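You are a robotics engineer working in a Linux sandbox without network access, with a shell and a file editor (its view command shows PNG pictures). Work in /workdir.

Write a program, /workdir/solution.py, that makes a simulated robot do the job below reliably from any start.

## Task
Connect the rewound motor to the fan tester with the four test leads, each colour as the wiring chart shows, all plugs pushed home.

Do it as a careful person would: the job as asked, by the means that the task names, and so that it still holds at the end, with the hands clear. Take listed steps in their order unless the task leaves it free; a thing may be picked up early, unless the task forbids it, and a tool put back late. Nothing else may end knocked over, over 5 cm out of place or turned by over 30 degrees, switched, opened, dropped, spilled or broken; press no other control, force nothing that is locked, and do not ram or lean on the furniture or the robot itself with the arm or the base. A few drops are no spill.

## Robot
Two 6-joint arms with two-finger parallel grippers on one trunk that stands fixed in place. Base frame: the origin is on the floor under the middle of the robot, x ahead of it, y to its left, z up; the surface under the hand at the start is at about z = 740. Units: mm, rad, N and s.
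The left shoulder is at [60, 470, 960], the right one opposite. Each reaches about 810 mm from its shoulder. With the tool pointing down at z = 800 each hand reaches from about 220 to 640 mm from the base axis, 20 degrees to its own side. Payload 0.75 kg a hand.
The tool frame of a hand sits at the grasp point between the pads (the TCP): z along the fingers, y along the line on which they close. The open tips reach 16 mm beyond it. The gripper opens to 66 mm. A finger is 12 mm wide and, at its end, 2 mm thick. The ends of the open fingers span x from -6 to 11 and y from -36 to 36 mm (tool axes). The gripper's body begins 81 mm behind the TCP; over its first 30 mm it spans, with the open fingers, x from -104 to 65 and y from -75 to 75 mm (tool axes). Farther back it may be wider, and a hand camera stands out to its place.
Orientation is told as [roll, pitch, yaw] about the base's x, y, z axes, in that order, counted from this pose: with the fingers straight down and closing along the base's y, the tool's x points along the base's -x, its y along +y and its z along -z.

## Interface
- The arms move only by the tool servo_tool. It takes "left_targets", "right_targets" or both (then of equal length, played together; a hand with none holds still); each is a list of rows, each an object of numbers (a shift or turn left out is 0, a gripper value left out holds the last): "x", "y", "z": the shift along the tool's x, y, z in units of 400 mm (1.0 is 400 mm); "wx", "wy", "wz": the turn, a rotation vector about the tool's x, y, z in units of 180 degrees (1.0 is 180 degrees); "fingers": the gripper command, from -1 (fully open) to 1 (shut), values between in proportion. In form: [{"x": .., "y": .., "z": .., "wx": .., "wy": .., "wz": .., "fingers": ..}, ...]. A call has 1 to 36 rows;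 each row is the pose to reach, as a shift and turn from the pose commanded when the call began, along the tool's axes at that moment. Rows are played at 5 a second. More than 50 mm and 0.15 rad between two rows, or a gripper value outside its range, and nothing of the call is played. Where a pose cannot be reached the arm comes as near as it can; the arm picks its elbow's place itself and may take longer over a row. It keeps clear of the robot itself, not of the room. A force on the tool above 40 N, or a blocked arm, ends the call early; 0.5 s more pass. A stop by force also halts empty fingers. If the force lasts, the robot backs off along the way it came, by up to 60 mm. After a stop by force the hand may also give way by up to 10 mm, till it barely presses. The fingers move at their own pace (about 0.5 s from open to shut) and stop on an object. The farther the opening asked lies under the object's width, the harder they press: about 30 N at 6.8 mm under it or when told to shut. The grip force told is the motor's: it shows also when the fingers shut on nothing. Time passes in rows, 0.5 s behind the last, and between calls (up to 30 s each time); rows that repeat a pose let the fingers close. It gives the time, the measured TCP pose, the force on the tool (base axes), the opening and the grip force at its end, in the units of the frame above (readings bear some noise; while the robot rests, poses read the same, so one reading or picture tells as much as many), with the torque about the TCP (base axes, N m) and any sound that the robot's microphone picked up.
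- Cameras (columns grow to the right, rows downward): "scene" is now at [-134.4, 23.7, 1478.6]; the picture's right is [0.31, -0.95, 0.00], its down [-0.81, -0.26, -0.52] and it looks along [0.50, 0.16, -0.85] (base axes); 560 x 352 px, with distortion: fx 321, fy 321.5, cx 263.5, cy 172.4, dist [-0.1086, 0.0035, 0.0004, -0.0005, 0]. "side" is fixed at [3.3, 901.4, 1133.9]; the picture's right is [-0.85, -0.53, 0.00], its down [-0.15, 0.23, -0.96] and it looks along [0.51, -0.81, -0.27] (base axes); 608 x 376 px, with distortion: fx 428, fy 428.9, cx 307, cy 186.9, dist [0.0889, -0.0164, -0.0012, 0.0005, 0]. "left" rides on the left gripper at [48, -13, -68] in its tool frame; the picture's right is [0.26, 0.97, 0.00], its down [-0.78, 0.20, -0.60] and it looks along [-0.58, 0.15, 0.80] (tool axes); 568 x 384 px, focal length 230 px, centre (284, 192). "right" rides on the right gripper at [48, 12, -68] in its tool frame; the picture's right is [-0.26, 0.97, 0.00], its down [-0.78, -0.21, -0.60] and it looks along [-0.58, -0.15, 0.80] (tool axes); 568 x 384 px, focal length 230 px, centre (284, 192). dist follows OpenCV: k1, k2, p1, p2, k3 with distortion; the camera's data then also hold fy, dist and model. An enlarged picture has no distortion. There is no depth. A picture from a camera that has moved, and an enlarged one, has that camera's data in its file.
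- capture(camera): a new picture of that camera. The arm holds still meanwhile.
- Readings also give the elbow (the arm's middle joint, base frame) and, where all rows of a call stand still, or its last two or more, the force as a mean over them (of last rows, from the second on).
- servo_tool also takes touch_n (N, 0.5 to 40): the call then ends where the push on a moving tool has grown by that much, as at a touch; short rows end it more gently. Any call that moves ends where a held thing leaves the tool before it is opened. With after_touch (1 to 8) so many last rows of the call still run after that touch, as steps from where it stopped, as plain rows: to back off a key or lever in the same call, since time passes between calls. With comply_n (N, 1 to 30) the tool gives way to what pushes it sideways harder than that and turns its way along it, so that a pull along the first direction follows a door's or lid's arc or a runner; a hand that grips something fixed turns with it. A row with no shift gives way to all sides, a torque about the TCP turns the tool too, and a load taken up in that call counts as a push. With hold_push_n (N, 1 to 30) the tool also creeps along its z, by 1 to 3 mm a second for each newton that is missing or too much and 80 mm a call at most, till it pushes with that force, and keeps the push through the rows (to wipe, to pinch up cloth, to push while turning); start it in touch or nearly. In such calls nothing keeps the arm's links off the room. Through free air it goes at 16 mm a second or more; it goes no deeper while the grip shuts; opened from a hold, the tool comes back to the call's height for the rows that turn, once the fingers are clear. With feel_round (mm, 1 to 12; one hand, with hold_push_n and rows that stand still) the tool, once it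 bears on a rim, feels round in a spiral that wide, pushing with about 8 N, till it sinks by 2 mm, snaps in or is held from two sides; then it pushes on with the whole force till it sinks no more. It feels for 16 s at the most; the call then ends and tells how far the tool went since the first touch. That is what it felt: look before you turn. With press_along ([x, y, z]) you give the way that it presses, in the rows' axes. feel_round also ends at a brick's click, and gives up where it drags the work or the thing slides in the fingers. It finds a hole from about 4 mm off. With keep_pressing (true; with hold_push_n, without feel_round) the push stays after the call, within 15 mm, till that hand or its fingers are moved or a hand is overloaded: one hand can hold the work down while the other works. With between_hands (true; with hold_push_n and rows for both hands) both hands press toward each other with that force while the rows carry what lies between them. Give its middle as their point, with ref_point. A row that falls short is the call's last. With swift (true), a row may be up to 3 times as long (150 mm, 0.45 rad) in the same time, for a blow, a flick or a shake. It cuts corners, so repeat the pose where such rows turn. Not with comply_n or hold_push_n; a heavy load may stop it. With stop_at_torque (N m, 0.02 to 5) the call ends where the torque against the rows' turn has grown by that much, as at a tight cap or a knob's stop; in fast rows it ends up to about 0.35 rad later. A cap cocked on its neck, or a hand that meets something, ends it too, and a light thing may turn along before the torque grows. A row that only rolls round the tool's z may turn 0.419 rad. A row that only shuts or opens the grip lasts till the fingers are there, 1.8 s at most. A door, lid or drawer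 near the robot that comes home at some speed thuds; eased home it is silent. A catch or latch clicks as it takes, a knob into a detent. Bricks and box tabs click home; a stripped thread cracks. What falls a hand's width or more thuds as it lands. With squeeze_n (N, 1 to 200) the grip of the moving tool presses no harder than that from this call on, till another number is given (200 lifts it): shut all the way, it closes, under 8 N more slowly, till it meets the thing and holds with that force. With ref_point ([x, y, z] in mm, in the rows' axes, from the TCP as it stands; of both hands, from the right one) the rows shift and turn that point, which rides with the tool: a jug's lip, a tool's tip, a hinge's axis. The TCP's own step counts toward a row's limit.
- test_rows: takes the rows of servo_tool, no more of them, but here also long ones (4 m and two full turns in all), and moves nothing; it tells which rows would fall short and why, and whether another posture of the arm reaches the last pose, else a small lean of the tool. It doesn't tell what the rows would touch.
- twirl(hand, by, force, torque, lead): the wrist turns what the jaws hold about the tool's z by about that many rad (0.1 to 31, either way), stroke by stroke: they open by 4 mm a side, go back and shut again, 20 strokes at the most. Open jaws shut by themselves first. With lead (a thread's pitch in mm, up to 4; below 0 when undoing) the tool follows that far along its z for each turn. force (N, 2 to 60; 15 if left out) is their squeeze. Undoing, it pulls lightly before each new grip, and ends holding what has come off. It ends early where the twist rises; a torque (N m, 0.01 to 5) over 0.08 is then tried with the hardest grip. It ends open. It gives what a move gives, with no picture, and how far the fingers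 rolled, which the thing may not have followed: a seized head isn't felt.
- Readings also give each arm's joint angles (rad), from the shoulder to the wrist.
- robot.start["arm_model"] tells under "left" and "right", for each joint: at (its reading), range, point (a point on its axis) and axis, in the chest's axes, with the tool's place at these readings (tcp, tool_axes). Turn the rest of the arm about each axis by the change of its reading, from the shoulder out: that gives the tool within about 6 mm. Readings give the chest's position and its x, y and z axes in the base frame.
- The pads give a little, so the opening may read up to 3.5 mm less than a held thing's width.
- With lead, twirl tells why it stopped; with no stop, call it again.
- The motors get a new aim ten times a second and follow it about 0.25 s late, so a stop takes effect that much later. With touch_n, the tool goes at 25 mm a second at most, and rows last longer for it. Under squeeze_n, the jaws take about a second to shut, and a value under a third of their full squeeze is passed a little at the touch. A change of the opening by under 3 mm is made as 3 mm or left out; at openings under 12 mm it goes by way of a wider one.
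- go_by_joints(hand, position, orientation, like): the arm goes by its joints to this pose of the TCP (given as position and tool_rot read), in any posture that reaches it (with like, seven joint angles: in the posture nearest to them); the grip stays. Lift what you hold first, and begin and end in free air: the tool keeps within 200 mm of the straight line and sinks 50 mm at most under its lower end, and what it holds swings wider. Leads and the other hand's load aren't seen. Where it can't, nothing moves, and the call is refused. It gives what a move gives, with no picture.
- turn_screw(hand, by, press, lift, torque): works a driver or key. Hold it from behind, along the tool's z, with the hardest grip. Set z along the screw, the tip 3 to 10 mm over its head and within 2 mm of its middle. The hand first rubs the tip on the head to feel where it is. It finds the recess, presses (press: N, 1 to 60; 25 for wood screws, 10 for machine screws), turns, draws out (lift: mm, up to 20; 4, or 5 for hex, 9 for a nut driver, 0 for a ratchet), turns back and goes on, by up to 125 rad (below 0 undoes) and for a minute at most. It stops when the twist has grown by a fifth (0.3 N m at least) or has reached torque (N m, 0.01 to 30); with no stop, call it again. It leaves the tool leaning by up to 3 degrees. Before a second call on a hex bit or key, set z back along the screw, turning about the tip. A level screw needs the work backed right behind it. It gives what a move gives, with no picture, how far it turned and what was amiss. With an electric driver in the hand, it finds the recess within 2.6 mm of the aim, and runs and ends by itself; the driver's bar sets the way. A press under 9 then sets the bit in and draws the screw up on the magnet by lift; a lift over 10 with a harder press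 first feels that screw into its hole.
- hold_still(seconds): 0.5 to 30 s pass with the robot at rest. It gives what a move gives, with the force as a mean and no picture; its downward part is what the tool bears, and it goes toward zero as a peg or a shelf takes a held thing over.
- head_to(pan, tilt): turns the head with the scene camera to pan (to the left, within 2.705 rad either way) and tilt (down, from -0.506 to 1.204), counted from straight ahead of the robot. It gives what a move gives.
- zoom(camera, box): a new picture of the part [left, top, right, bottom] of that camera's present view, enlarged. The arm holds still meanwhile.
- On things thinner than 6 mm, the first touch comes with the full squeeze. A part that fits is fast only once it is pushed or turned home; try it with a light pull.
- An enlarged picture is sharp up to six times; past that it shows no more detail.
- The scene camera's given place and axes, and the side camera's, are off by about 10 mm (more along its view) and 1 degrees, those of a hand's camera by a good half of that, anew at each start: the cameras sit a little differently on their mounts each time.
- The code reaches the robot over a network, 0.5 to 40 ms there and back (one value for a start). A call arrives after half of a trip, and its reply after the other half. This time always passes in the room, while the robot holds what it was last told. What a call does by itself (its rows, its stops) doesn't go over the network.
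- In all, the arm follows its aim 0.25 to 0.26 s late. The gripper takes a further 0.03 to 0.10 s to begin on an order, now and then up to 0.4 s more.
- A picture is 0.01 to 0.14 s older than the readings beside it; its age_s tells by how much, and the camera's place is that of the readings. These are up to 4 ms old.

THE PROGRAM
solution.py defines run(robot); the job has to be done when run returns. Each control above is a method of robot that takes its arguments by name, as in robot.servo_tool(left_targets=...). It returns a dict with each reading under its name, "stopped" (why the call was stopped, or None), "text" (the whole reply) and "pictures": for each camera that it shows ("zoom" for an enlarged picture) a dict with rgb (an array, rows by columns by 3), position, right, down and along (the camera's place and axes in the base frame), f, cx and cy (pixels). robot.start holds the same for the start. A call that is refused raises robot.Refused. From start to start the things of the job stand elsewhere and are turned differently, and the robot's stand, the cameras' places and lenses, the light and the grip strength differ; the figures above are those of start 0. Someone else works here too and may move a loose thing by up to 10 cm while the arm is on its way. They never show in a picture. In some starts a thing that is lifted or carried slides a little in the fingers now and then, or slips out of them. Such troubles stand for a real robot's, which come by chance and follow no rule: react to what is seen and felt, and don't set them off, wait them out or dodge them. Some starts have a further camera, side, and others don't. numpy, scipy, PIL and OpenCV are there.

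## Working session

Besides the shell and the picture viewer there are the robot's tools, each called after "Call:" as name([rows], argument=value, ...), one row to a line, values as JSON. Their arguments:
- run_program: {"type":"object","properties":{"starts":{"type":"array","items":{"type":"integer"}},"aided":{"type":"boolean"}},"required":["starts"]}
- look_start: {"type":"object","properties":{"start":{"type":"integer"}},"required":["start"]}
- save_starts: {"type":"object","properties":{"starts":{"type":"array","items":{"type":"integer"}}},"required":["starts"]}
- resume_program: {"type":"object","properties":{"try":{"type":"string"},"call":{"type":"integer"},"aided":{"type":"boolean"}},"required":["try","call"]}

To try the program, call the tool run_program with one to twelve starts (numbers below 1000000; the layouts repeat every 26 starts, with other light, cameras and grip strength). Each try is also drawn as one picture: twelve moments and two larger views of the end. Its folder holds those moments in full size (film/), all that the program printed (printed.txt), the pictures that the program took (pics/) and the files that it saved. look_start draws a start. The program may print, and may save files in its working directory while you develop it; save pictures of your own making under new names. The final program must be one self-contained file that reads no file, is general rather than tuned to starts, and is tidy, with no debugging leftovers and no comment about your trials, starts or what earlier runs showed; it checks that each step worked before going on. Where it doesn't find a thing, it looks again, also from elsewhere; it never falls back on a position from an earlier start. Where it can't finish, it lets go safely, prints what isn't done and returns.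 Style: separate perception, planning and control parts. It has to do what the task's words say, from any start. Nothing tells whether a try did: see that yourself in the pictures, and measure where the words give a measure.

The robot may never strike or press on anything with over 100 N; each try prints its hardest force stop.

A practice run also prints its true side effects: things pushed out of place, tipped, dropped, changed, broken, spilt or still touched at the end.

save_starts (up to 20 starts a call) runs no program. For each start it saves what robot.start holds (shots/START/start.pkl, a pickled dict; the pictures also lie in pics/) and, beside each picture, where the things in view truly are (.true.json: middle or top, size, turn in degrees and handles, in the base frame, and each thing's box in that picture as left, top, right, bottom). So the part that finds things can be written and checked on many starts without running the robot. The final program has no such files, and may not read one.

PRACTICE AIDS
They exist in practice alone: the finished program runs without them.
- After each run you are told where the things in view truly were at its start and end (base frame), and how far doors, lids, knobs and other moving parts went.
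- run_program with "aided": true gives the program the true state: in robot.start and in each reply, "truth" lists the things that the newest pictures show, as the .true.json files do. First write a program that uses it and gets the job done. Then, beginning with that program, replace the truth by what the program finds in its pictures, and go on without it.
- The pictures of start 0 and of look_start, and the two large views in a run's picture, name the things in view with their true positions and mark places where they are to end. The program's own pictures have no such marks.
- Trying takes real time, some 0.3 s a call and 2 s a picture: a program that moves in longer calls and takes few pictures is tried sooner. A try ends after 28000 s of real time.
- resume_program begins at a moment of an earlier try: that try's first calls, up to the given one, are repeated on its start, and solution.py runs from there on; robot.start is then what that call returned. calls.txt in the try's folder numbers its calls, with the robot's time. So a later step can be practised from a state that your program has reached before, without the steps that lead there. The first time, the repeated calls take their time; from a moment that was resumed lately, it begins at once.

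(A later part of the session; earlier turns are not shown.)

Call:
run_program(starts=[3,4,5,6,7,8])

```text
start 3: the program ran to its end; ended at 916 s after 549 calls; force stops 2, the hardest at 40 N; side effects: none; picture: runs/042_start3/film.png
truly, at the start (base frame, mm): yellow test lead middle [371.0, 111.0, 743.0]; yellow test plug middle [388.0, 383.0, 746.0], turned -9.0 degrees; yellow test plug middle [345.0, -158.0, 746.0], turned -178.0 degrees; black test lead middle [468.0, 157.0, 743.0]; black test plug middle [428.0, 415.0, 746.0], turned 126.0 degrees; black test plug middle [509.0, -99.0, 746.0], turned -35.0 degrees; red test lead middle [382.0, 8.0, 743.0]; red test plug middle [356.0, 277.0, 746.0], turned -100.0 degrees; red test plug middle [415.0, -260.0, 746.0], turned -32.0 degrees; blue test lead middle [476.0, 91.0, 743.0]; blue test plug middle [503.0, 350.0, 746.0], turned -77.0 degrees; blue test plug middle [456.0, -167.0, 746.0], turned -121.0 degrees; rewound motor middle [596.0, 171.0, 805.0], turned -83.0 degrees; fan tester middle [624.0, -74.0, 815.0], turned -98.0 degrees
truly, at the end (base frame, mm): yellow test lead middle [365.0, 112.0, 743.0]; yellow test plug middle [388.0, 383.0, 746.0], turned -25.0 degrees; yellow test plug middle [345.0, -159.0, 746.0], turned -169.0 degrees; black test lead middle [433.0, 0.0, 768.0]; black test plug middle [507.0, 184.0, 788.0], turned 96.0 degrees; black test plug middle [523.0, -80.0, 788.0], turned -84.0 degrees; red test lead middle [379.0, 7.0, 743.0]; red test plug middle [355.0, 278.0, 746.0], turned -58.0 degrees; red test plug middle [415.0, -260.0, 746.0], turned -37.0 degrees; blue test lead middle [410.0, 51.0, 744.0]; blue test plug middle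 [488.0, 291.0, 746.0], turned -127.0 degrees; blue test plug middle [456.0, -96.0, 747.0], turned -53.0 degrees; knurled thumb screw middle [342.0, -572.0, 757.0], turned -90.0 degrees; knurled thumb screw middle [388.0, -572.0, 757.0], turned -90.0 degrees; cabin fan rotor middle [387.0, -424.0, 754.0], turned -50.0 degrees; cabin fan rear guard middle [570.0, -510.0, 762.0], turned -78.0 degrees
Setback: the fingers did not get astride the black plug.
Setback: the right arm was stopped: stopped in row 5 (right hand): the arm was blocked (hand on something outside); the commanded pose is now the measured one.
Setback: the right arm was stopped: stopped in row 5 (right hand): the arm was blocked; the commanded pose is now the measured one.
Setback: the blue plug has to be taken anew to reach its socket.
Setback: the right arm was stopped: stopped in row 5 (right hand): the arm was blocked; the commanded pose is now the measured one.
Setback: the right arm was stopped: stopped in row 5 (right hand): the force on the tool passed its limit at 40 N (the readings are from after the stop); the commanded pose is now the measured one.
Setback: the right arm was stopped: stopped in row 5 (right hand): the arm was blocked; the commanded pose is now the measured one.
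Setback: the right arm was stopped: stopped in row 5 (right hand): the force on the tool passed its limit at 40 N (the readings are from after the stop); the commanded pose is now the measured one.
Setback: the tester's sockets are not where they were seen.
Not done: the blue lead is not plugged into the motor.
Not done: the blue lead is not plugged into the tester.
Not done: the yellow lead is not plugged into the motor.
Not done: the yellow lead is not plugged into the tester.
Not done: the red lead is not plugged into the motor.
Not done: the red lead is not plugged into the tester.

start 4: the program ran to its end; ended at 933 s after 661 calls; force stops 15, the hardest at 53 N; side effects: none; picture: runs/042_start4/film.png
truly, at the start (base frame, mm): yellow test lead middle [338.0, 212.0, 743.0]; yellow test plug middle [373.0, 481.0, 746.0], turned -33.0 degrees; yellow test plug middle [304.0, -58.0, 746.0], turned -40.0 degrees; black test lead middle [390.0, 100.0, 743.0]; black test plug middle [389.0, 360.0, 746.0], turned -96.0 degrees; black test plug middle [393.0, -160.0, 746.0], turned -27.0 degrees; red test lead middle [416.0, 162.0, 743.0]; red test plug middle [408.0, 435.0, 746.0], turned -119.0 degrees; red test plug middle [426.0, -109.0, 746.0], turned -22.0 degrees; blue test lead middle [504.0, 85.0, 743.0]; blue test plug middle [455.0, 341.0, 746.0], turned -140.0 degrees; blue test plug middle [555.0, -169.0, 746.0], turned -7.0 degrees; cabin fan rotor middle [387.0, -324.0, 754.0], turned -50.0 degrees; fan tester middle [621.0, 28.0, 815.0], turned -98.0 degrees
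truly, at the end (base frame, mm): yellow test lead middle [394.0, 118.0, 760.0]; yellow test plug middle [521.0, 190.0, 788.0], turned -83.0 degrees; yellow test plug middle [539.0, 16.0, 788.0], turned 85.0 degrees; black test lead middle [408.0, 175.0, 759.0]; black test plug middle [512.0, 282.0, 788.0], turned -82.0 degrees; black test plug middle [553.0, 107.0, 788.0], turned 83.0 degrees; red test lead middle [408.0, 147.0, 757.0]; red test plug middle [507.0, 328.0, 788.0], turned -77.0 degrees; red test plug middle [533.0, -29.0, 788.0], turned -101.0 degrees; blue test lead middle [418.0, 137.0, 758.0]; blue test plug middle [516.0, 236.0, 788.0], turned -83.0 degrees; blue test plug middle [546.0, 61.0, 788.0], turned -98.0 degrees; knurled thumb screw middle [342.0, -472.0, 757.0], turned -90.0 degrees; knurled thumb screw middle [388.0, -472.0, 757.0], turned -90.0 degrees; cabin fan rotor middle [387.0, -324.0, 754.0], turned -50.0 degrees; cabin fan rear guard middle [570.0, -410.0, 762.0], turned -78.0 degrees
Setback: the fingers did not get astride the black plug.
Setback: the fingers did not get astride the black plug.
Setback: the fingers did not get astride the black plug.
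Setback: the fingers did not get astride the black plug.
All eight plugs are home, as the wiring chart shows.

start 5: the program ran to its end; ended at 740 s after 508 calls; force stops 7, the hardest at 52 N; side effects: none; picture: runs/042_start5/film.png
truly, at the start (base frame, mm): yellow test lead middle [334.0, 120.0, 743.0]; yellow test plug middle [334.0, 391.0, 746.0], turned -25.0 degrees; yellow test plug middle [298.0, -145.0, 746.0], turned 152.0 degrees; black test lead middle [347.0, 3.0, 744.0]; black test plug middle [316.0, 257.0, 748.0], turned -8.0 degrees; black test plug middle [349.0, -253.0, 746.0], turned -91.0 degrees; red test lead middle [400.0, -53.0, 743.0]; red test plug middle [403.0, 220.0, 746.0], turned -121.0 degrees; red test plug middle [399.0, -324.0, 746.0], turned -24.0 degrees; blue test lead middle [437.0, 64.0, 743.0]; blue test plug middle [413.0, 324.0, 746.0], turned -146.0 degrees; blue test plug middle [464.0, -194.0, 746.0], turned -12.0 degrees; rewound motor middle [584.0, 110.0, 805.0], turned -95.0 degrees; fan tester middle [591.0, -136.0, 815.0], turned -94.0 degrees
truly, at the end (base frame, mm): yellow test lead middle [376.0, -15.0, 765.0]; yellow test plug middle [490.0, 50.0, 788.0], turned -95.0 degrees; yellow test plug middle [511.0, -154.0, 788.0], turned -94.0 degrees; black test lead middle [381.0, 38.0, 760.0]; black test plug middle [500.0, 141.0, 788.0], turned -95.0 degrees; black test plug middle [517.0, -62.0, 788.0], turned -95.0 degrees; red test lead middle [410.0, -3.0, 757.0]; red test plug middle [505.0, 187.0, 788.0], turned -94.0 degrees; red test plug middle [508.0, -199.0, 788.0], turned -96.0 degrees; blue test lead middle [382.0, 12.0, 758.0]; blue test plug middle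 [495.0, 96.0, 788.0], turned -95.0 degrees; blue test plug middle [514.0, -108.0, 788.0], turned -95.0 degrees; knurled thumb screw middle [338.0, -622.0, 757.0], turned -90.0 degrees; knurled thumb screw middle [292.0, -622.0, 757.0], turned -90.0 degrees; cabin fan rotor middle [337.0, -474.0, 754.0], turned -50.0 degrees; cabin fan rear guard middle [520.0, -560.0, 762.0], turned -78.0 degrees
Setback: the left arm was stopped: stopped in row 5 (left hand): the force on the tool passed its limit at 46 N (the readings are from after the stop); the commanded pose is now the measured one.
Setback: the left arm was stopped: stopped in row 5 (left hand): the force on the tool passed its limit at 47 N (the readings are from after the stop); the commanded pose is now the measured one.
All eight plugs are home, as the wiring chart shows.

start 6: the program ran to its end; ended at 683 s after 456 calls; force stops 1, the hardest at 41 N; side effects: none; picture: runs/042_start6/film.png
truly, at the start (base frame, mm): yellow test lead middle [379.0, 145.0, 743.0]; yellow test plug middle [427.0, 413.0, 746.0], turned -36.0 degrees; yellow test plug middle [331.0, -123.0, 746.0], turned -43.0 degrees; black test lead middle [505.0, 158.0, 743.0]; black test plug middle [543.0, 415.0, 746.0], turned -107.0 degrees; black test plug middle [454.0, -94.0, 746.0], turned 178.0 degrees; red test lead middle [442.0, 22.0, 743.0]; red test plug middle [449.0, 294.0, 746.0], turned -127.0 degrees; red test plug middle [443.0, -249.0, 746.0], turned -38.0 degrees; blue test lead middle [495.0, 18.0, 743.0]; blue test plug middle [493.0, 274.0, 746.0], turned -133.0 degrees; blue test plug middle [503.0, -240.0, 746.0], turned -21.0 degrees; fan tester middle [580.0, -60.0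, 815.0], turned -93.0 degrees
truly, at the end (base frame, mm): yellow test lead middle [374.0, 45.0, 759.0]; yellow test plug middle [512.0, 124.0, 788.0], turned -96.0 degrees; yellow test plug middle [501.0, -79.0, 788.0], turned -95.0 degrees; black test lead middle [403.0, 150.0, 759.0]; black test plug middle [523.0, 216.0, 788.0], turned -96.0 degrees; black test plug middle [505.0, 13.0, 788.0], turned 88.0 degrees; red test lead middle [428.0, 81.0, 755.0]; red test plug middle [528.0, 261.0, 788.0], turned -96.0 degrees; red test plug middle [499.0, -125.0, 788.0], turned -94.0 degrees; blue test lead middle [450.0, 61.0, 760.0]; blue test plug middle [518.0, 170.0, 788.0], turned -96.0 degrees; blue test plug middle [503.0, -33.0, 788.0], turned -92.0 degrees; knurled thumb screw middle [342.0, -572.0, 757.0], turned -90.0 degrees; knurled thumb screw middle [388.0, -572.0, 757.0], turned -90.0 degrees; cabin fan rotor middle [387.0, -424.0, 754.0], turned -50.0 degrees; cabin fan rear guard middle [570.0, -510.0, 762.0], turned -78.0 degrees
All eight plugs are home, as the wiring chart shows.

start 7: the program ran to its end; ended at 1017 s after 607 calls; force stops 9, the hardest at 58 N; side effects: tl motor tipped; tl motor was pushed out of place; picture: runs/042_start7/film.png
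truly, at the start (base frame, mm): yellow test lead middle [254.0, 100.0, 743.0]; yellow test plug middle [294.0, 369.0, 746.0], turned -25.0 degrees; yellow test plug middle [208.0, -168.0, 746.0], turned 62.0 degrees; black test lead middle [261.0, 24.0, 743.0]; black test plug middle [226.0, 281.0, 746.0], turned -81.0 degrees; black test plug middle [289.0, -231.0, 746.0], turned -11.0 degrees; red test lead middle [341.0, 87.0, 744.0]; red test plug middle [377.0, 350.0, 746.0], turned -87.0 degrees; red test plug middle [352.0, -133.0, 749.0], turned -26.0 degrees; blue test lead middle [341.0, -48.0, 743.0]; blue test plug middle [349.0, 210.0, 746.0], turned 161.0 degrees; blue test plug middle [320.0, -303.0, 746.0], turned -11.0 degrees; rewound motor middle [507.0, 118.0, 805.0], turned -90.0 degrees; fan tester middle [503.0, -128.0, 815.0], turned -103.0 degrees; wiring chart middle [713.0, 5.0, 928.0], turned -93.0 degrees; cabin fan rotor middle [287.0, -474.0, 754.0], turned -50.0 degrees
truly, at the end (base frame, mm): yellow test lead middle [482.0, 245.0, 830.0]; yellow test plug middle [409.0, 264.0, 898.0], turned -117.0 degrees; yellow test plug middle [481.0, 49.0, 788.0], turned -4.0 degrees; black test lead middle [451.0, 231.0, 861.0]; black test plug middle [336.0, 320.0, 898.0], turned -121.0 degrees; black test plug middle [573.0, 44.0, 788.0], turned 178.0 degrees; red test lead middle [403.0, 253.0, 888.0]; red test plug middle [299.0, 349.0, 899.0], turned -114.0 degrees; red test plug middle [436.0, 54.0, 788.0], turned 8.0 degrees; blue test lead middle [426.0, 239.0, 861.0]; blue test plug middle [280.0, 334.0, 891.0], turned -126.0 degrees; blue test plug middle [527.0, 47.0, 788.0], turned 177.0 degrees; knurled thumb screw middle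 [288.0, -622.0, 757.0], turned -90.0 degrees; cabin fan rotor middle [287.0, -474.0, 754.0], turned -50.0 degrees; knurled thumb screw middle [242.0, -622.0, 757.0], turned -90.0 degrees; cabin fan rear guard middle [470.0, -560.0, 762.0], turned -78.0 degrees
Setback: the fingers did not close on the yellow plug alone.
Setback: the motor's sockets are not where they were seen.
Setback: the blue plug is not where it was seen.
Setback: the blue plug is not where it was seen.
Setback: the blue plug is not where it was seen.
Setback: the blue plug is not where it was seen.
Setback: the blue plug is not where it was seen.
Setback: the blue plug is not where it was seen.
Setback: the blue plug is not where it was seen.
Not done: the blue lead is not plugged into the motor.

start 8: the program ran to its end; ended at 724 s after 503 calls; force stops 2, the hardest at 46 N; side effects: none; picture: runs/042_start8/film.png
truly, at the start (base frame, mm): yellow test lead middle [247.0, 47.0, 743.0]; yellow test plug middle [252.0, 319.0, 746.0], turned -27.0 degrees; yellow test plug middle [242.0, -225.0, 746.0], turned -33.0 degrees; black test lead middle [298.0, 52.0, 743.0]; black test plug middle [319.0, 312.0, 746.0], turned -101.0 degrees; black test plug middle [279.0, -207.0, 746.0], turned -32.0 degrees; red test lead middle [399.0, 137.0, 743.0]; red test plug middle [397.0, 409.0, 746.0], turned -109.0 degrees; red test plug middle [403.0, -133.0, 746.0], turned -1.0 degrees; blue test lead middle [364.0, 59.0, 743.0]; blue test plug middle [446.0, 298.0, 746.0], turned -158.0 degrees; blue test plug middle [337.0, -197.0, 746.0], turned -46.0 degrees; fan tester middle [550.0, -46.0, 815.0], turned -104.0 degrees; rewound motor middle [565.0, 212.0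, 805.0], turned -79.0 degrees; cabin fan rotor middle [337.0, -374.0, 754.0], turned -50.0 degrees
truly, at the end (base frame, mm): yellow test lead middle [346.0, 35.0, 761.0]; yellow test plug middle [490.0, 129.0, 788.0], turned 116.0 degrees; yellow test plug middle [476.0, -66.0, 788.0], turned -99.0 degrees; black test lead middle [352.0, 127.0, 762.0]; black test plug middle [474.0, 220.0, 788.0], turned -78.0 degrees; black test plug middle [487.0, 25.0, 788.0], turned 83.0 degrees; red test lead middle [363.0, 76.0, 758.0]; red test plug middle [467.0, 266.0, 788.0], turned -77.0 degrees; red test plug middle [469.0, -111.0, 788.0], turned 85.0 degrees; blue test lead middle [355.0, 81.0, 760.0]; blue test plug middle [482.0, 175.0, 788.0], turned -78.0 degrees; blue test plug middle [482.0, -21.0, 788.0], turned 85.0 degrees; knurled thumb screw middle [338.0, -522.0, 757.0], turned -90.0 degrees; knurled thumb screw middle [292.0, -522.0, 757.0], turned -90.0 degrees; cabin fan rotor middle [337.0, -374.0, 754.0], turned -50.0 degrees; cabin fan rear guard middle [520.0, -460.0, 762.0], turned -78.0 degrees
All eight plugs are home, as the wiring chart shows.
```

```bash
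cd /workdir; ls; ls dev dev/src; wc -l dev/src/*; cd dev; python3 summ.py 042
```

```text
dev
pics
runs
shots
solution.py
start0
dev:
base.py
build.sh
c1.py
c2.py
c3.py
col.py
curves.py
dbg.py
dm.py
e0.py
e1.py
e10.py
e11.py
e12.py
e13.py
e2.py
e3.py
e4.py
e5.py
e6.py
e7.py
e8.py
e9.py
ed.py
ehead.py
final.sh
fing.py
fing2.py
fing3.py
fing4.py
io_.py
lay.py
log.txt
mont.py
p1.py
pushes.py
reach.py
sol.py
sol_old.py
src
src_017
src_032
src_039
summ.py
t1.py
t10.py
t11.py
t12.py
t13.py
t14.py
t15.py
t2.py
t3.py
t4.py
t5.py
t6.py
t7.py
t8.py
t9.py
v

dev/src:
a_head.py
b_view.py
c_plug.py
d_panel.py
e_chart.py
h_kin.py
i_plan.py
m_arm.py
p_skills.py
t_job.py
  136 dev/src/a_head.py
  198 dev/src/b_view.py
  153 dev/src/c_plug.py
  136 dev/src/d_panel.py
   79 dev/src/e_chart.py
   40 dev/src/h_kin.py
  294 dev/src/i_plan.py
  190 dev/src/m_arm.py
  265 dev/src/p_skills.py
  312 dev/src/t_job.py
 1803 total
== 042_start3
  bla/t r t15 r-35 s165 TOW28 @19 a(-3 6 -0) a(-3 7 0) a(-0 2 13) <<Setback: the fingers did not get astride the black plug.>>
  bla/t r t35 r20 s30 @54 a(0 1 3) sw16 w12 i20/7 z-1 p14 e10(0.3 -0.7)>(6.5 0.4 -0.4) SNAP F8 L503 d16
  bla/m l t20 r0 s0 @120 a(-1 -4 2) sw23 w12 i0/12 z0 p2 e4(-0.1 0.5)>(7.0 -0.2 0.3) NO F5 L337 d18 SNAP F5 L336 d11
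  blu/t r t30 r10 s15 @175 a(1 2 1) sw21 w12 i15/7 z0 p11 [STOP the arm was blocked (hand on some 210] lay aside ([410.  -50.  746.5] -7.23) <<Setback: the right arm was stopped: stopped in row 5 (right hand): the arm was block>>
  blu/t r t35 r0 s0 @222 a(0 5 0) sw12 w12 i15/12 z0 p18 [STOP the arm was blocked; the commande 254] lay aside None <<Setback: the right arm was stopped: stopped in row 5 (right hand): the arm was block>>
  blu/t r t30 r0 s0 @266 a(3 -0 -2) sw12 w12 iNone lay aside ([450.  -30.  746.5] -28.03) <<Setback: the blue plug has to be taken anew to reach its socket.>>
  blu/t r t35 r5 s0 @294 a(0 1 2) sw12 w12 i15/12 z-1 p14 [STOP the arm was blocked; the commande 328] lay aside ([430.   10.  746.5] -6.65) <<Setback: the right arm was stopped: stopped in row 5 (right hand): the arm was block>>
  blu/t r t35 r0 s0 @340 a(0 1 1) sw12 w12 i15/12 z-0 p15 [STOP the force on the tool passed its  380] lay aside ([450.  -30.  746.5] 2.06) <<Setback: the right arm was stopped: stopped in row 5 (right hand): the force on the>>
  blu/t r t35 r0 s0 @392 a(-21 5 4) a(2 2 1) sw12 w12 i10/12 z-2 p15 [STOP the arm was blocked; the commande 436] lay aside ([450.  -10.  746.5] -7.55) <<Setback: the right arm was stopped: stopped in row 5 (right hand): the arm was block>>
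  blu/t r t30 r0 s0 @447 a(-2 5 -1) sw12 w12 i10/12 z2 p20 [STOP the force on the tool passed its  472] lay aside None <<Setback: the right arm was stopped: stopped in row 5 (right hand): the force on the>>
  blu/t r t15 r-5 s0 TOW0 @483 a(-10 5 -0) a(-4 -4 1) sw14 w12 lay aside ([430.  -90.  746.5] 20.60)
  blu/t r t25 r-5 s0 @520 a(-5 -3 -2) sw12 w12 i-5/12 z2 p15 lay aside None <<Setback: the tester's sockets are not where they were seen.>> <<Not done: the blue lead is not plugged into the motor.>> <<Not done: the blue lead is not plugged into the tester.>> <<Not done: the yellow lead is not plugged into the motor.>> <<Not done: the yellow lead is not plugged into the tester.>> <<Not done: the red lead is not plugged into the motor.>> <<Not done: the red lead is not plugged into the tester.>>
== 042_start4
  blu/m l t20 r-15 s-15 @19 a(4 -1 0) [STOP the force on the tool passed its  33] sw18 w12 i0/12 z-0 p-1 e3(-0.3 -0.4)>(7.8 0.2 0.4) SNAP F5 L285 d11
  blu/t r t15 r-15 s180 TOW0 @65 a(-4 -0 -0) sw12 w12 lay aside ([370.   50.  746.5] -66.28)
  blu/t l t25 r-5 s0 @94 ROLLED -15.04 0.40 -15.00 a(1 -6 -1) sw12 w12 i0/12 z2 p15 e7(0.8 -0.6)>(7.9 -0.2 1.4) SNAP F5 L367 d11
  red/m l t20 r-5 s0 @148 ROLLED 16.46 6.41 0.00 a(-1 -3 2) sw12 w12 i10/12 z-0 p2 e7(0.3 -0.2)>(8.1 0.5 0.4) NO F9 L217 d19 SNAP F5 L212 d9
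  red/t r t20 r10 s0 @215 a(-1 -1 1) sw12 w12 i20/12 z-0 p2 e1(0.8 -0.5)>(1.4 1.7 -0.5) e9(0.3 -0.4)>(7.6 0.4 0.4) SNAP F5 L492 d10
  bla/m l t20 r0 s0 @283 [STOP the force on the tool passed its  296] a(-1 -2 11) [STOP the force on the tool passed its  305] a(-1 -1 12) [STOP the force on the tool passed its  314] a(1 -4 8) <<Setback: the fingers did not get astride the black plug.>>
  bla/m l t25 r0 s0 @324 [STOP the force on the tool passed its  336] a(-1 -2 11) [STOP the force on the tool passed its  343] a(-2 0 12) [STOP the force on the tool passed its  352] a(-2 -2 12) <<Setback: the fingers did not get astride the black plug.>>
  bla/m l t15 r0 s180 TOW28 @362 [STOP the force on the tool passed its  372] a(0 -3 9) [STOP the force on the tool passed its  380] a(8 -1 9) [STOP the force on the tool passed its  388] a(5 -3 7) <<Setback: the fingers did not get astride the black plug.>>
  bla/t l t30 r20 s0 @396 a(2 3 2) sw15 w12 i5/12 z-1 p12 e6(0.0 -0.5)>(8.1 0.1 0.4) SNAP F5 L321 d12
  bla/m l t20 r-5 s0 @448 ROLLED 19.66 6.69 0.00 [STOP the force on the tool passed its  462] a(-7 -1 13) [STOP the force on the tool passed its  470] a(1 2 9) [STOP the force on the tool passed its  479] a(-2 -0 9) <<Setback: the fingers did not get astride the black plug.>>
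  bla/m l t25 r-5 s0 @488 [STOP the force on the tool passed its  499] a(-12 -6 8) a(-1 -4 2) sw12 w12 i5/12 z-2 p6 e7(-0.4 -0.7)>(7.7 0.7 0.7) NO F6 L261 d17 SNAP F6 L260 d11
  yel/m l t20 r0 s0 @557 [STOP the force on the tool passed its  570] a(4 1 2) sw12 w12 i0/12 z-0 p1 e6(-0.5 0.3)>(8.3 0.1 0.5) SNAP F5 L350 d11
  yel/t l t30 r0 s0 @608 a(-1 4 2) sw12 w12 i-10/12 z-2 p10 e3(-0.4 0.7)>(7.9 0.8 1.0) SNAP F7 L419 d11 <<All eight plugs are home, as the wiring chart shows.>>
== 042_start5
  blu/t r t30 r20 s15 @19 [STOP the force on the tool passed its  30] a(-1 -1 3) sw15 w12 i0/12 z-5 p11 e6(-0.4 -0.3)>(8.5 0.1 -0.5) SNAP F6 L378 d17
  blu/m l t20 r-5 s0 @70 a(1 -1 0) sw13 w12 i-5/12 z1 p-1 e2(0.4 -0.8)>(7.8 -0.5 0.4) SNAP F7 L332 d12
  red/t r t25 r0 s0 @118 a(-2 -0 2) sw14 w12 i0/12 z-1 p6 e3(-0.0 -0.2)>(6.0 0.5 0.0) SNAP F8 L296 d17
  red/m l t20 r-10 s0 @172 a(1 -2 -0) sw13 w12 i0/12 z1 p-1 e4(-0.1 -0.4)>(7.6 -0.7 0.1) SNAP F7 L241 d12
  bla/m l t20 r5 s0 @224 [STOP the force on the tool passed its  237] a(-8 -6 12) [STOP the force on the tool passed its  244] <<Setback: the left arm was stopped: stopped in row 5 (left hand): the force on the to>>
  bla/m l t25 r5 s0 @251 [STOP the force on the tool passed its  265] a(-9 -8 10) [STOP the force on the tool passed its  272] <<Setback: the left arm was stopped: stopped in row 5 (left hand): the force on the to>>
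  bla/m l t15 r-10 s180 TOW28 @279 [STOP the force on the tool passed its  289] a(3 1 0) sw2 w2 lay aside ([370.  170.  746.5] 114.60)
  bla/m l t20 r0 s-15 @304 a(2 -2 -1) sw12 w12 i0/12 z2 p1 e3(-0.2 -0.8)>(8.3 -0.6 0.3) SNAP F6 L284 d13
  bla/t r t25 r0 s0 @353 a(-1 -1 2) sw13 w12 i0/12 z-1 p5 e3(0.1 -0.0)>(6.9 0.3 0.3) SNAP F6 L429 d17
  yel/m l t20 r0 s0 @400 [STOP the force on the tool passed its  411] a(1 -1 2) sw12 w12 i-15/12 z1 p-1 e6(-0.0 -0.8)>(7.1 -1.0 -0.2) SNAP F9 L376 d16
  yel/t r t25 r-5 s0 @459 a(-2 -1 1) sw12 w12 i0/12 z-0 p5 e4(-0.0 -0.4)>(8.1 -0.1 -0.5) SNAP F6 L336 d18 <<All eight plugs are home, as the wiring chart shows.>>
== 042_start6
  blu/m l t20 r-20 s-15 @19 a(-1 0 1) [STOP the force on the tool passed its  33] sw25 w12 i0/12 z-2 p-1 e3(0.6 -0.6)>(7.2 -0.1 0.1) SNAP F5 L234 d13
  blu/t r t-30 r5 s0 TOW28 @65 a(1 3 4) sw3 w2 lay aside ([390.  -10.  746.5] -90.00)
  blu/t r t30 r5 s0 @93 a(2 3 -0) sw12 w12 i10/12 z1 p11 e5(0.8 -0.1)>(6.5 -0.5 0.4) SNAP F9 L464 d12
  bla/t l t25 r20 s15 @149 a(2 2 5) a(3 3 4) sw15 w12 i-10/12 z-5 p7 e2(0.3 -0.3)>(8.9 -0.0 -0.9) SNAP F6 L431 d16
  bla/m l t20 r-10 s-15 @204 a(2 -3 1) sw12 w12 i0/12 z0 p1 e2(-0.2 -0.1)>(7.8 0.3 -0.3) SNAP F8 L187 d16
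  red/t r t25 r15 s15 @256 a(-2 4 3) sw12 w12 i0/12 z-2 p5 e1(-0.2 -0.6)>(8.3 -0.3 0.3) SNAP F6 L378 d12
  red/m l t20 r-5 s-15 @301 a(2 1 0) sw20 w12 i0/12 z2 p1 e4(0.2 -0.9)>(7.2 1.1 -0.2) SNAP F8 L143 d14
  yel/m l t20 r0 s0 @352 a(1 -0 1) sw12 w12 i0/12 z0 p0 e4(-0.4 0.3)>(5.7 0.2 -0.4) SNAP F8 L278 d16
  yel/t r t25 r0 s15 @406 a(-2 5 3) sw12 w12 i0/12 z-1 p5 e3(0.8 -0.3)>(7.8 -0.2 0.1) SNAP F6 L422 d12 <<All eight plugs are home, as the wiring chart shows.>>
== 042_start7
  red/m l t20 r-5 s0 @20 a(-0 -2 1) sw16 [STOP the force on the tool passed its  35] w12 i5/12 z1 p1 e4(-0.3 -0.4)>(7.8 0.7 -0.6) SNAP F7 L287 d16
  red/t r t30 r5 s0 @71 a(1 -0 -0) sw13 w12 i0/12 z-0 p11 e1(-0.4 -0.4)>(0.3 0.9 -1.7) e3(0.3 0.2)>(7.4 0.9 0.1) SNAP F7 L362 d16
  bla/t r t25 r0 s0 @131 a(-1 1 2) sw13 w12 i0/12 z0 p4 e2(-0.1 0.4)>(7.2 0.3 -0.8) SNAP F7 L484 d14
  blu/t r t25 r5 s15 @179 a(0 2 0) sw13 w12 i0/12 z0 p5 e12(0.2 0.1)>(6.2 0.6 -0.9) SNAP F9 L434 d18
  yel/m l t20 r0 s0 @244 a(0 -1 1) sw25 [STOP the force on the tool passed its  259] w22 <<Setback: the fingers did not close on the yellow plug alone.>>
  yel/m l t25 r0 s0 @267 a(1 -0 2) [STOP the force on the tool passed its  280] sw22 w12 i0/12 z1 p6 e2(0.0 -0.3)>(7.6 0.3 -0.5) SNAP F6 L420 d15
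  bla/m l t20 r20 s15 @314 [STOP the force on the tool passed its  326] a(-0 -0 1) sw14 w12 i5/12 z-3 p1 e6(-0.5 -0.2)>(8.9 0.9 -0.4) SNAP F5 L330 d16
  yel/t r t25 r-20 s-15 @375 a(2 -1 0) sw12 w12 i0/12 z0 p4 e6(-0.8 0.1)>(8.0 0.5 -0.6) SNAP F6 L391 d14
  blu/m l t20 r15 s0 @458 a(2 3 0) [STOP the force on the tool passed its  472] sw20 w12 i0/12 z-1 p1 lay aside ([310.  190.  746.5] 45.00) <<Setback: the motor's sockets are not where they were seen.>> [STOP the force on the tool passed its  487] [STOP the force on the tool passed its  489] [STOP the force on the tool passed its  491] [STOP the force on the tool passed its  492]
  blu/m l t20 r0 s0 @496 <<Setback: the blue plug is not where it was seen.>>
  blu/m l t25 r0 s0 @504 <<Setback: the blue plug is not where it was seen.>>
  blu/m l t15 r0 s180 TOW28 @511 <<Setback: the blue plug is not where it was seen.>>
  blu/m l t30 r0 s0 @521 <<Setback: the blue plug is not where it was seen.>>
  blu/m l t-15 r0 s0 TOW28 @528 <<Setback: the blue plug is not where it was seen.>>
  blu/m l t15 r5 s180 TOW0 @567 <<Setback: the blue plug is not where it was seen.>>
  blu/m l t20 r0 s0 @602 <<Setback: the blue plug is not where it was seen.>> <<Not done: the blue lead is not plugged into the motor.>>
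== 042_start8
  blu/m l t25 r-10 s-15 @18 a(-1 -1 2) sw12 w12 i0/12 z-1 p7 e8(-0.8 0.4)>(6.1 0.5 -0.2) SNAP F8 L365 d17
  blu/t r t30 r0 s15 @76 a(1 0 0) sw13 w12 i10/12 z1 p8 e4(-0.6 -0.8)>(5.8 1.5 0.6) SNAP F6 L548 d8
  red/m l t20 r-5 s0 @126 a(2 3 1) [STOP the force on the tool passed its  140] sw23 w12 i5/12 z-0 p1 e6(0.3 0.4)>(7.8 0.0 -0.6) SNAP F5 L276 d17
  red/t r t30 r20 s15 @177 a(-1 2 1) sw12 w12 i0/12 z0 p9 e4(-0.7 0.3)>(5.7 1.0 -0.0) NO F9 L462 d18 NO F7 L450 d24
  bla/m l t20 r0 s0 @246 a(-1 1 2) [STOP the force on the tool passed its  261] sw17 w12 i0/12 z-0 p-0 e7(-0.1 -0.9)>(7.3 0.3 -0.8) SNAP F7 L321 d18
  bla/t r t15 r0 s0 TOW0 @305 a(1 1 4) a(-5 3 3) sw12 w12 lay aside ([310.  -50.  746.5] -90.79)
  bla/t l t25 r-5 s0 @344 a(4 1 1) sw12 w12 i-10/12 z0 p4 e5(0.0 0.2)>(7.1 -0.2 -0.7) SNAP F5 L365 d17
  yel/t r t25 r-15 s-15 @394 a(0 2 2) sw12 w12 i0/12 z0 p4 e4(-0.7 0.2)>(4.5 0.8 -0.7) SNAP F8 L460 d14
  yel/m l t30 r15 s15 @447 a(-2 -0 1) sw12 w12 i-10/12 z-1 p10 e5(0.5 0.4)>(5.0 -0.4 -0.4) SNAP F8 L408 d11 <<All eight plugs are home, as the wiring chart shows.>>
```

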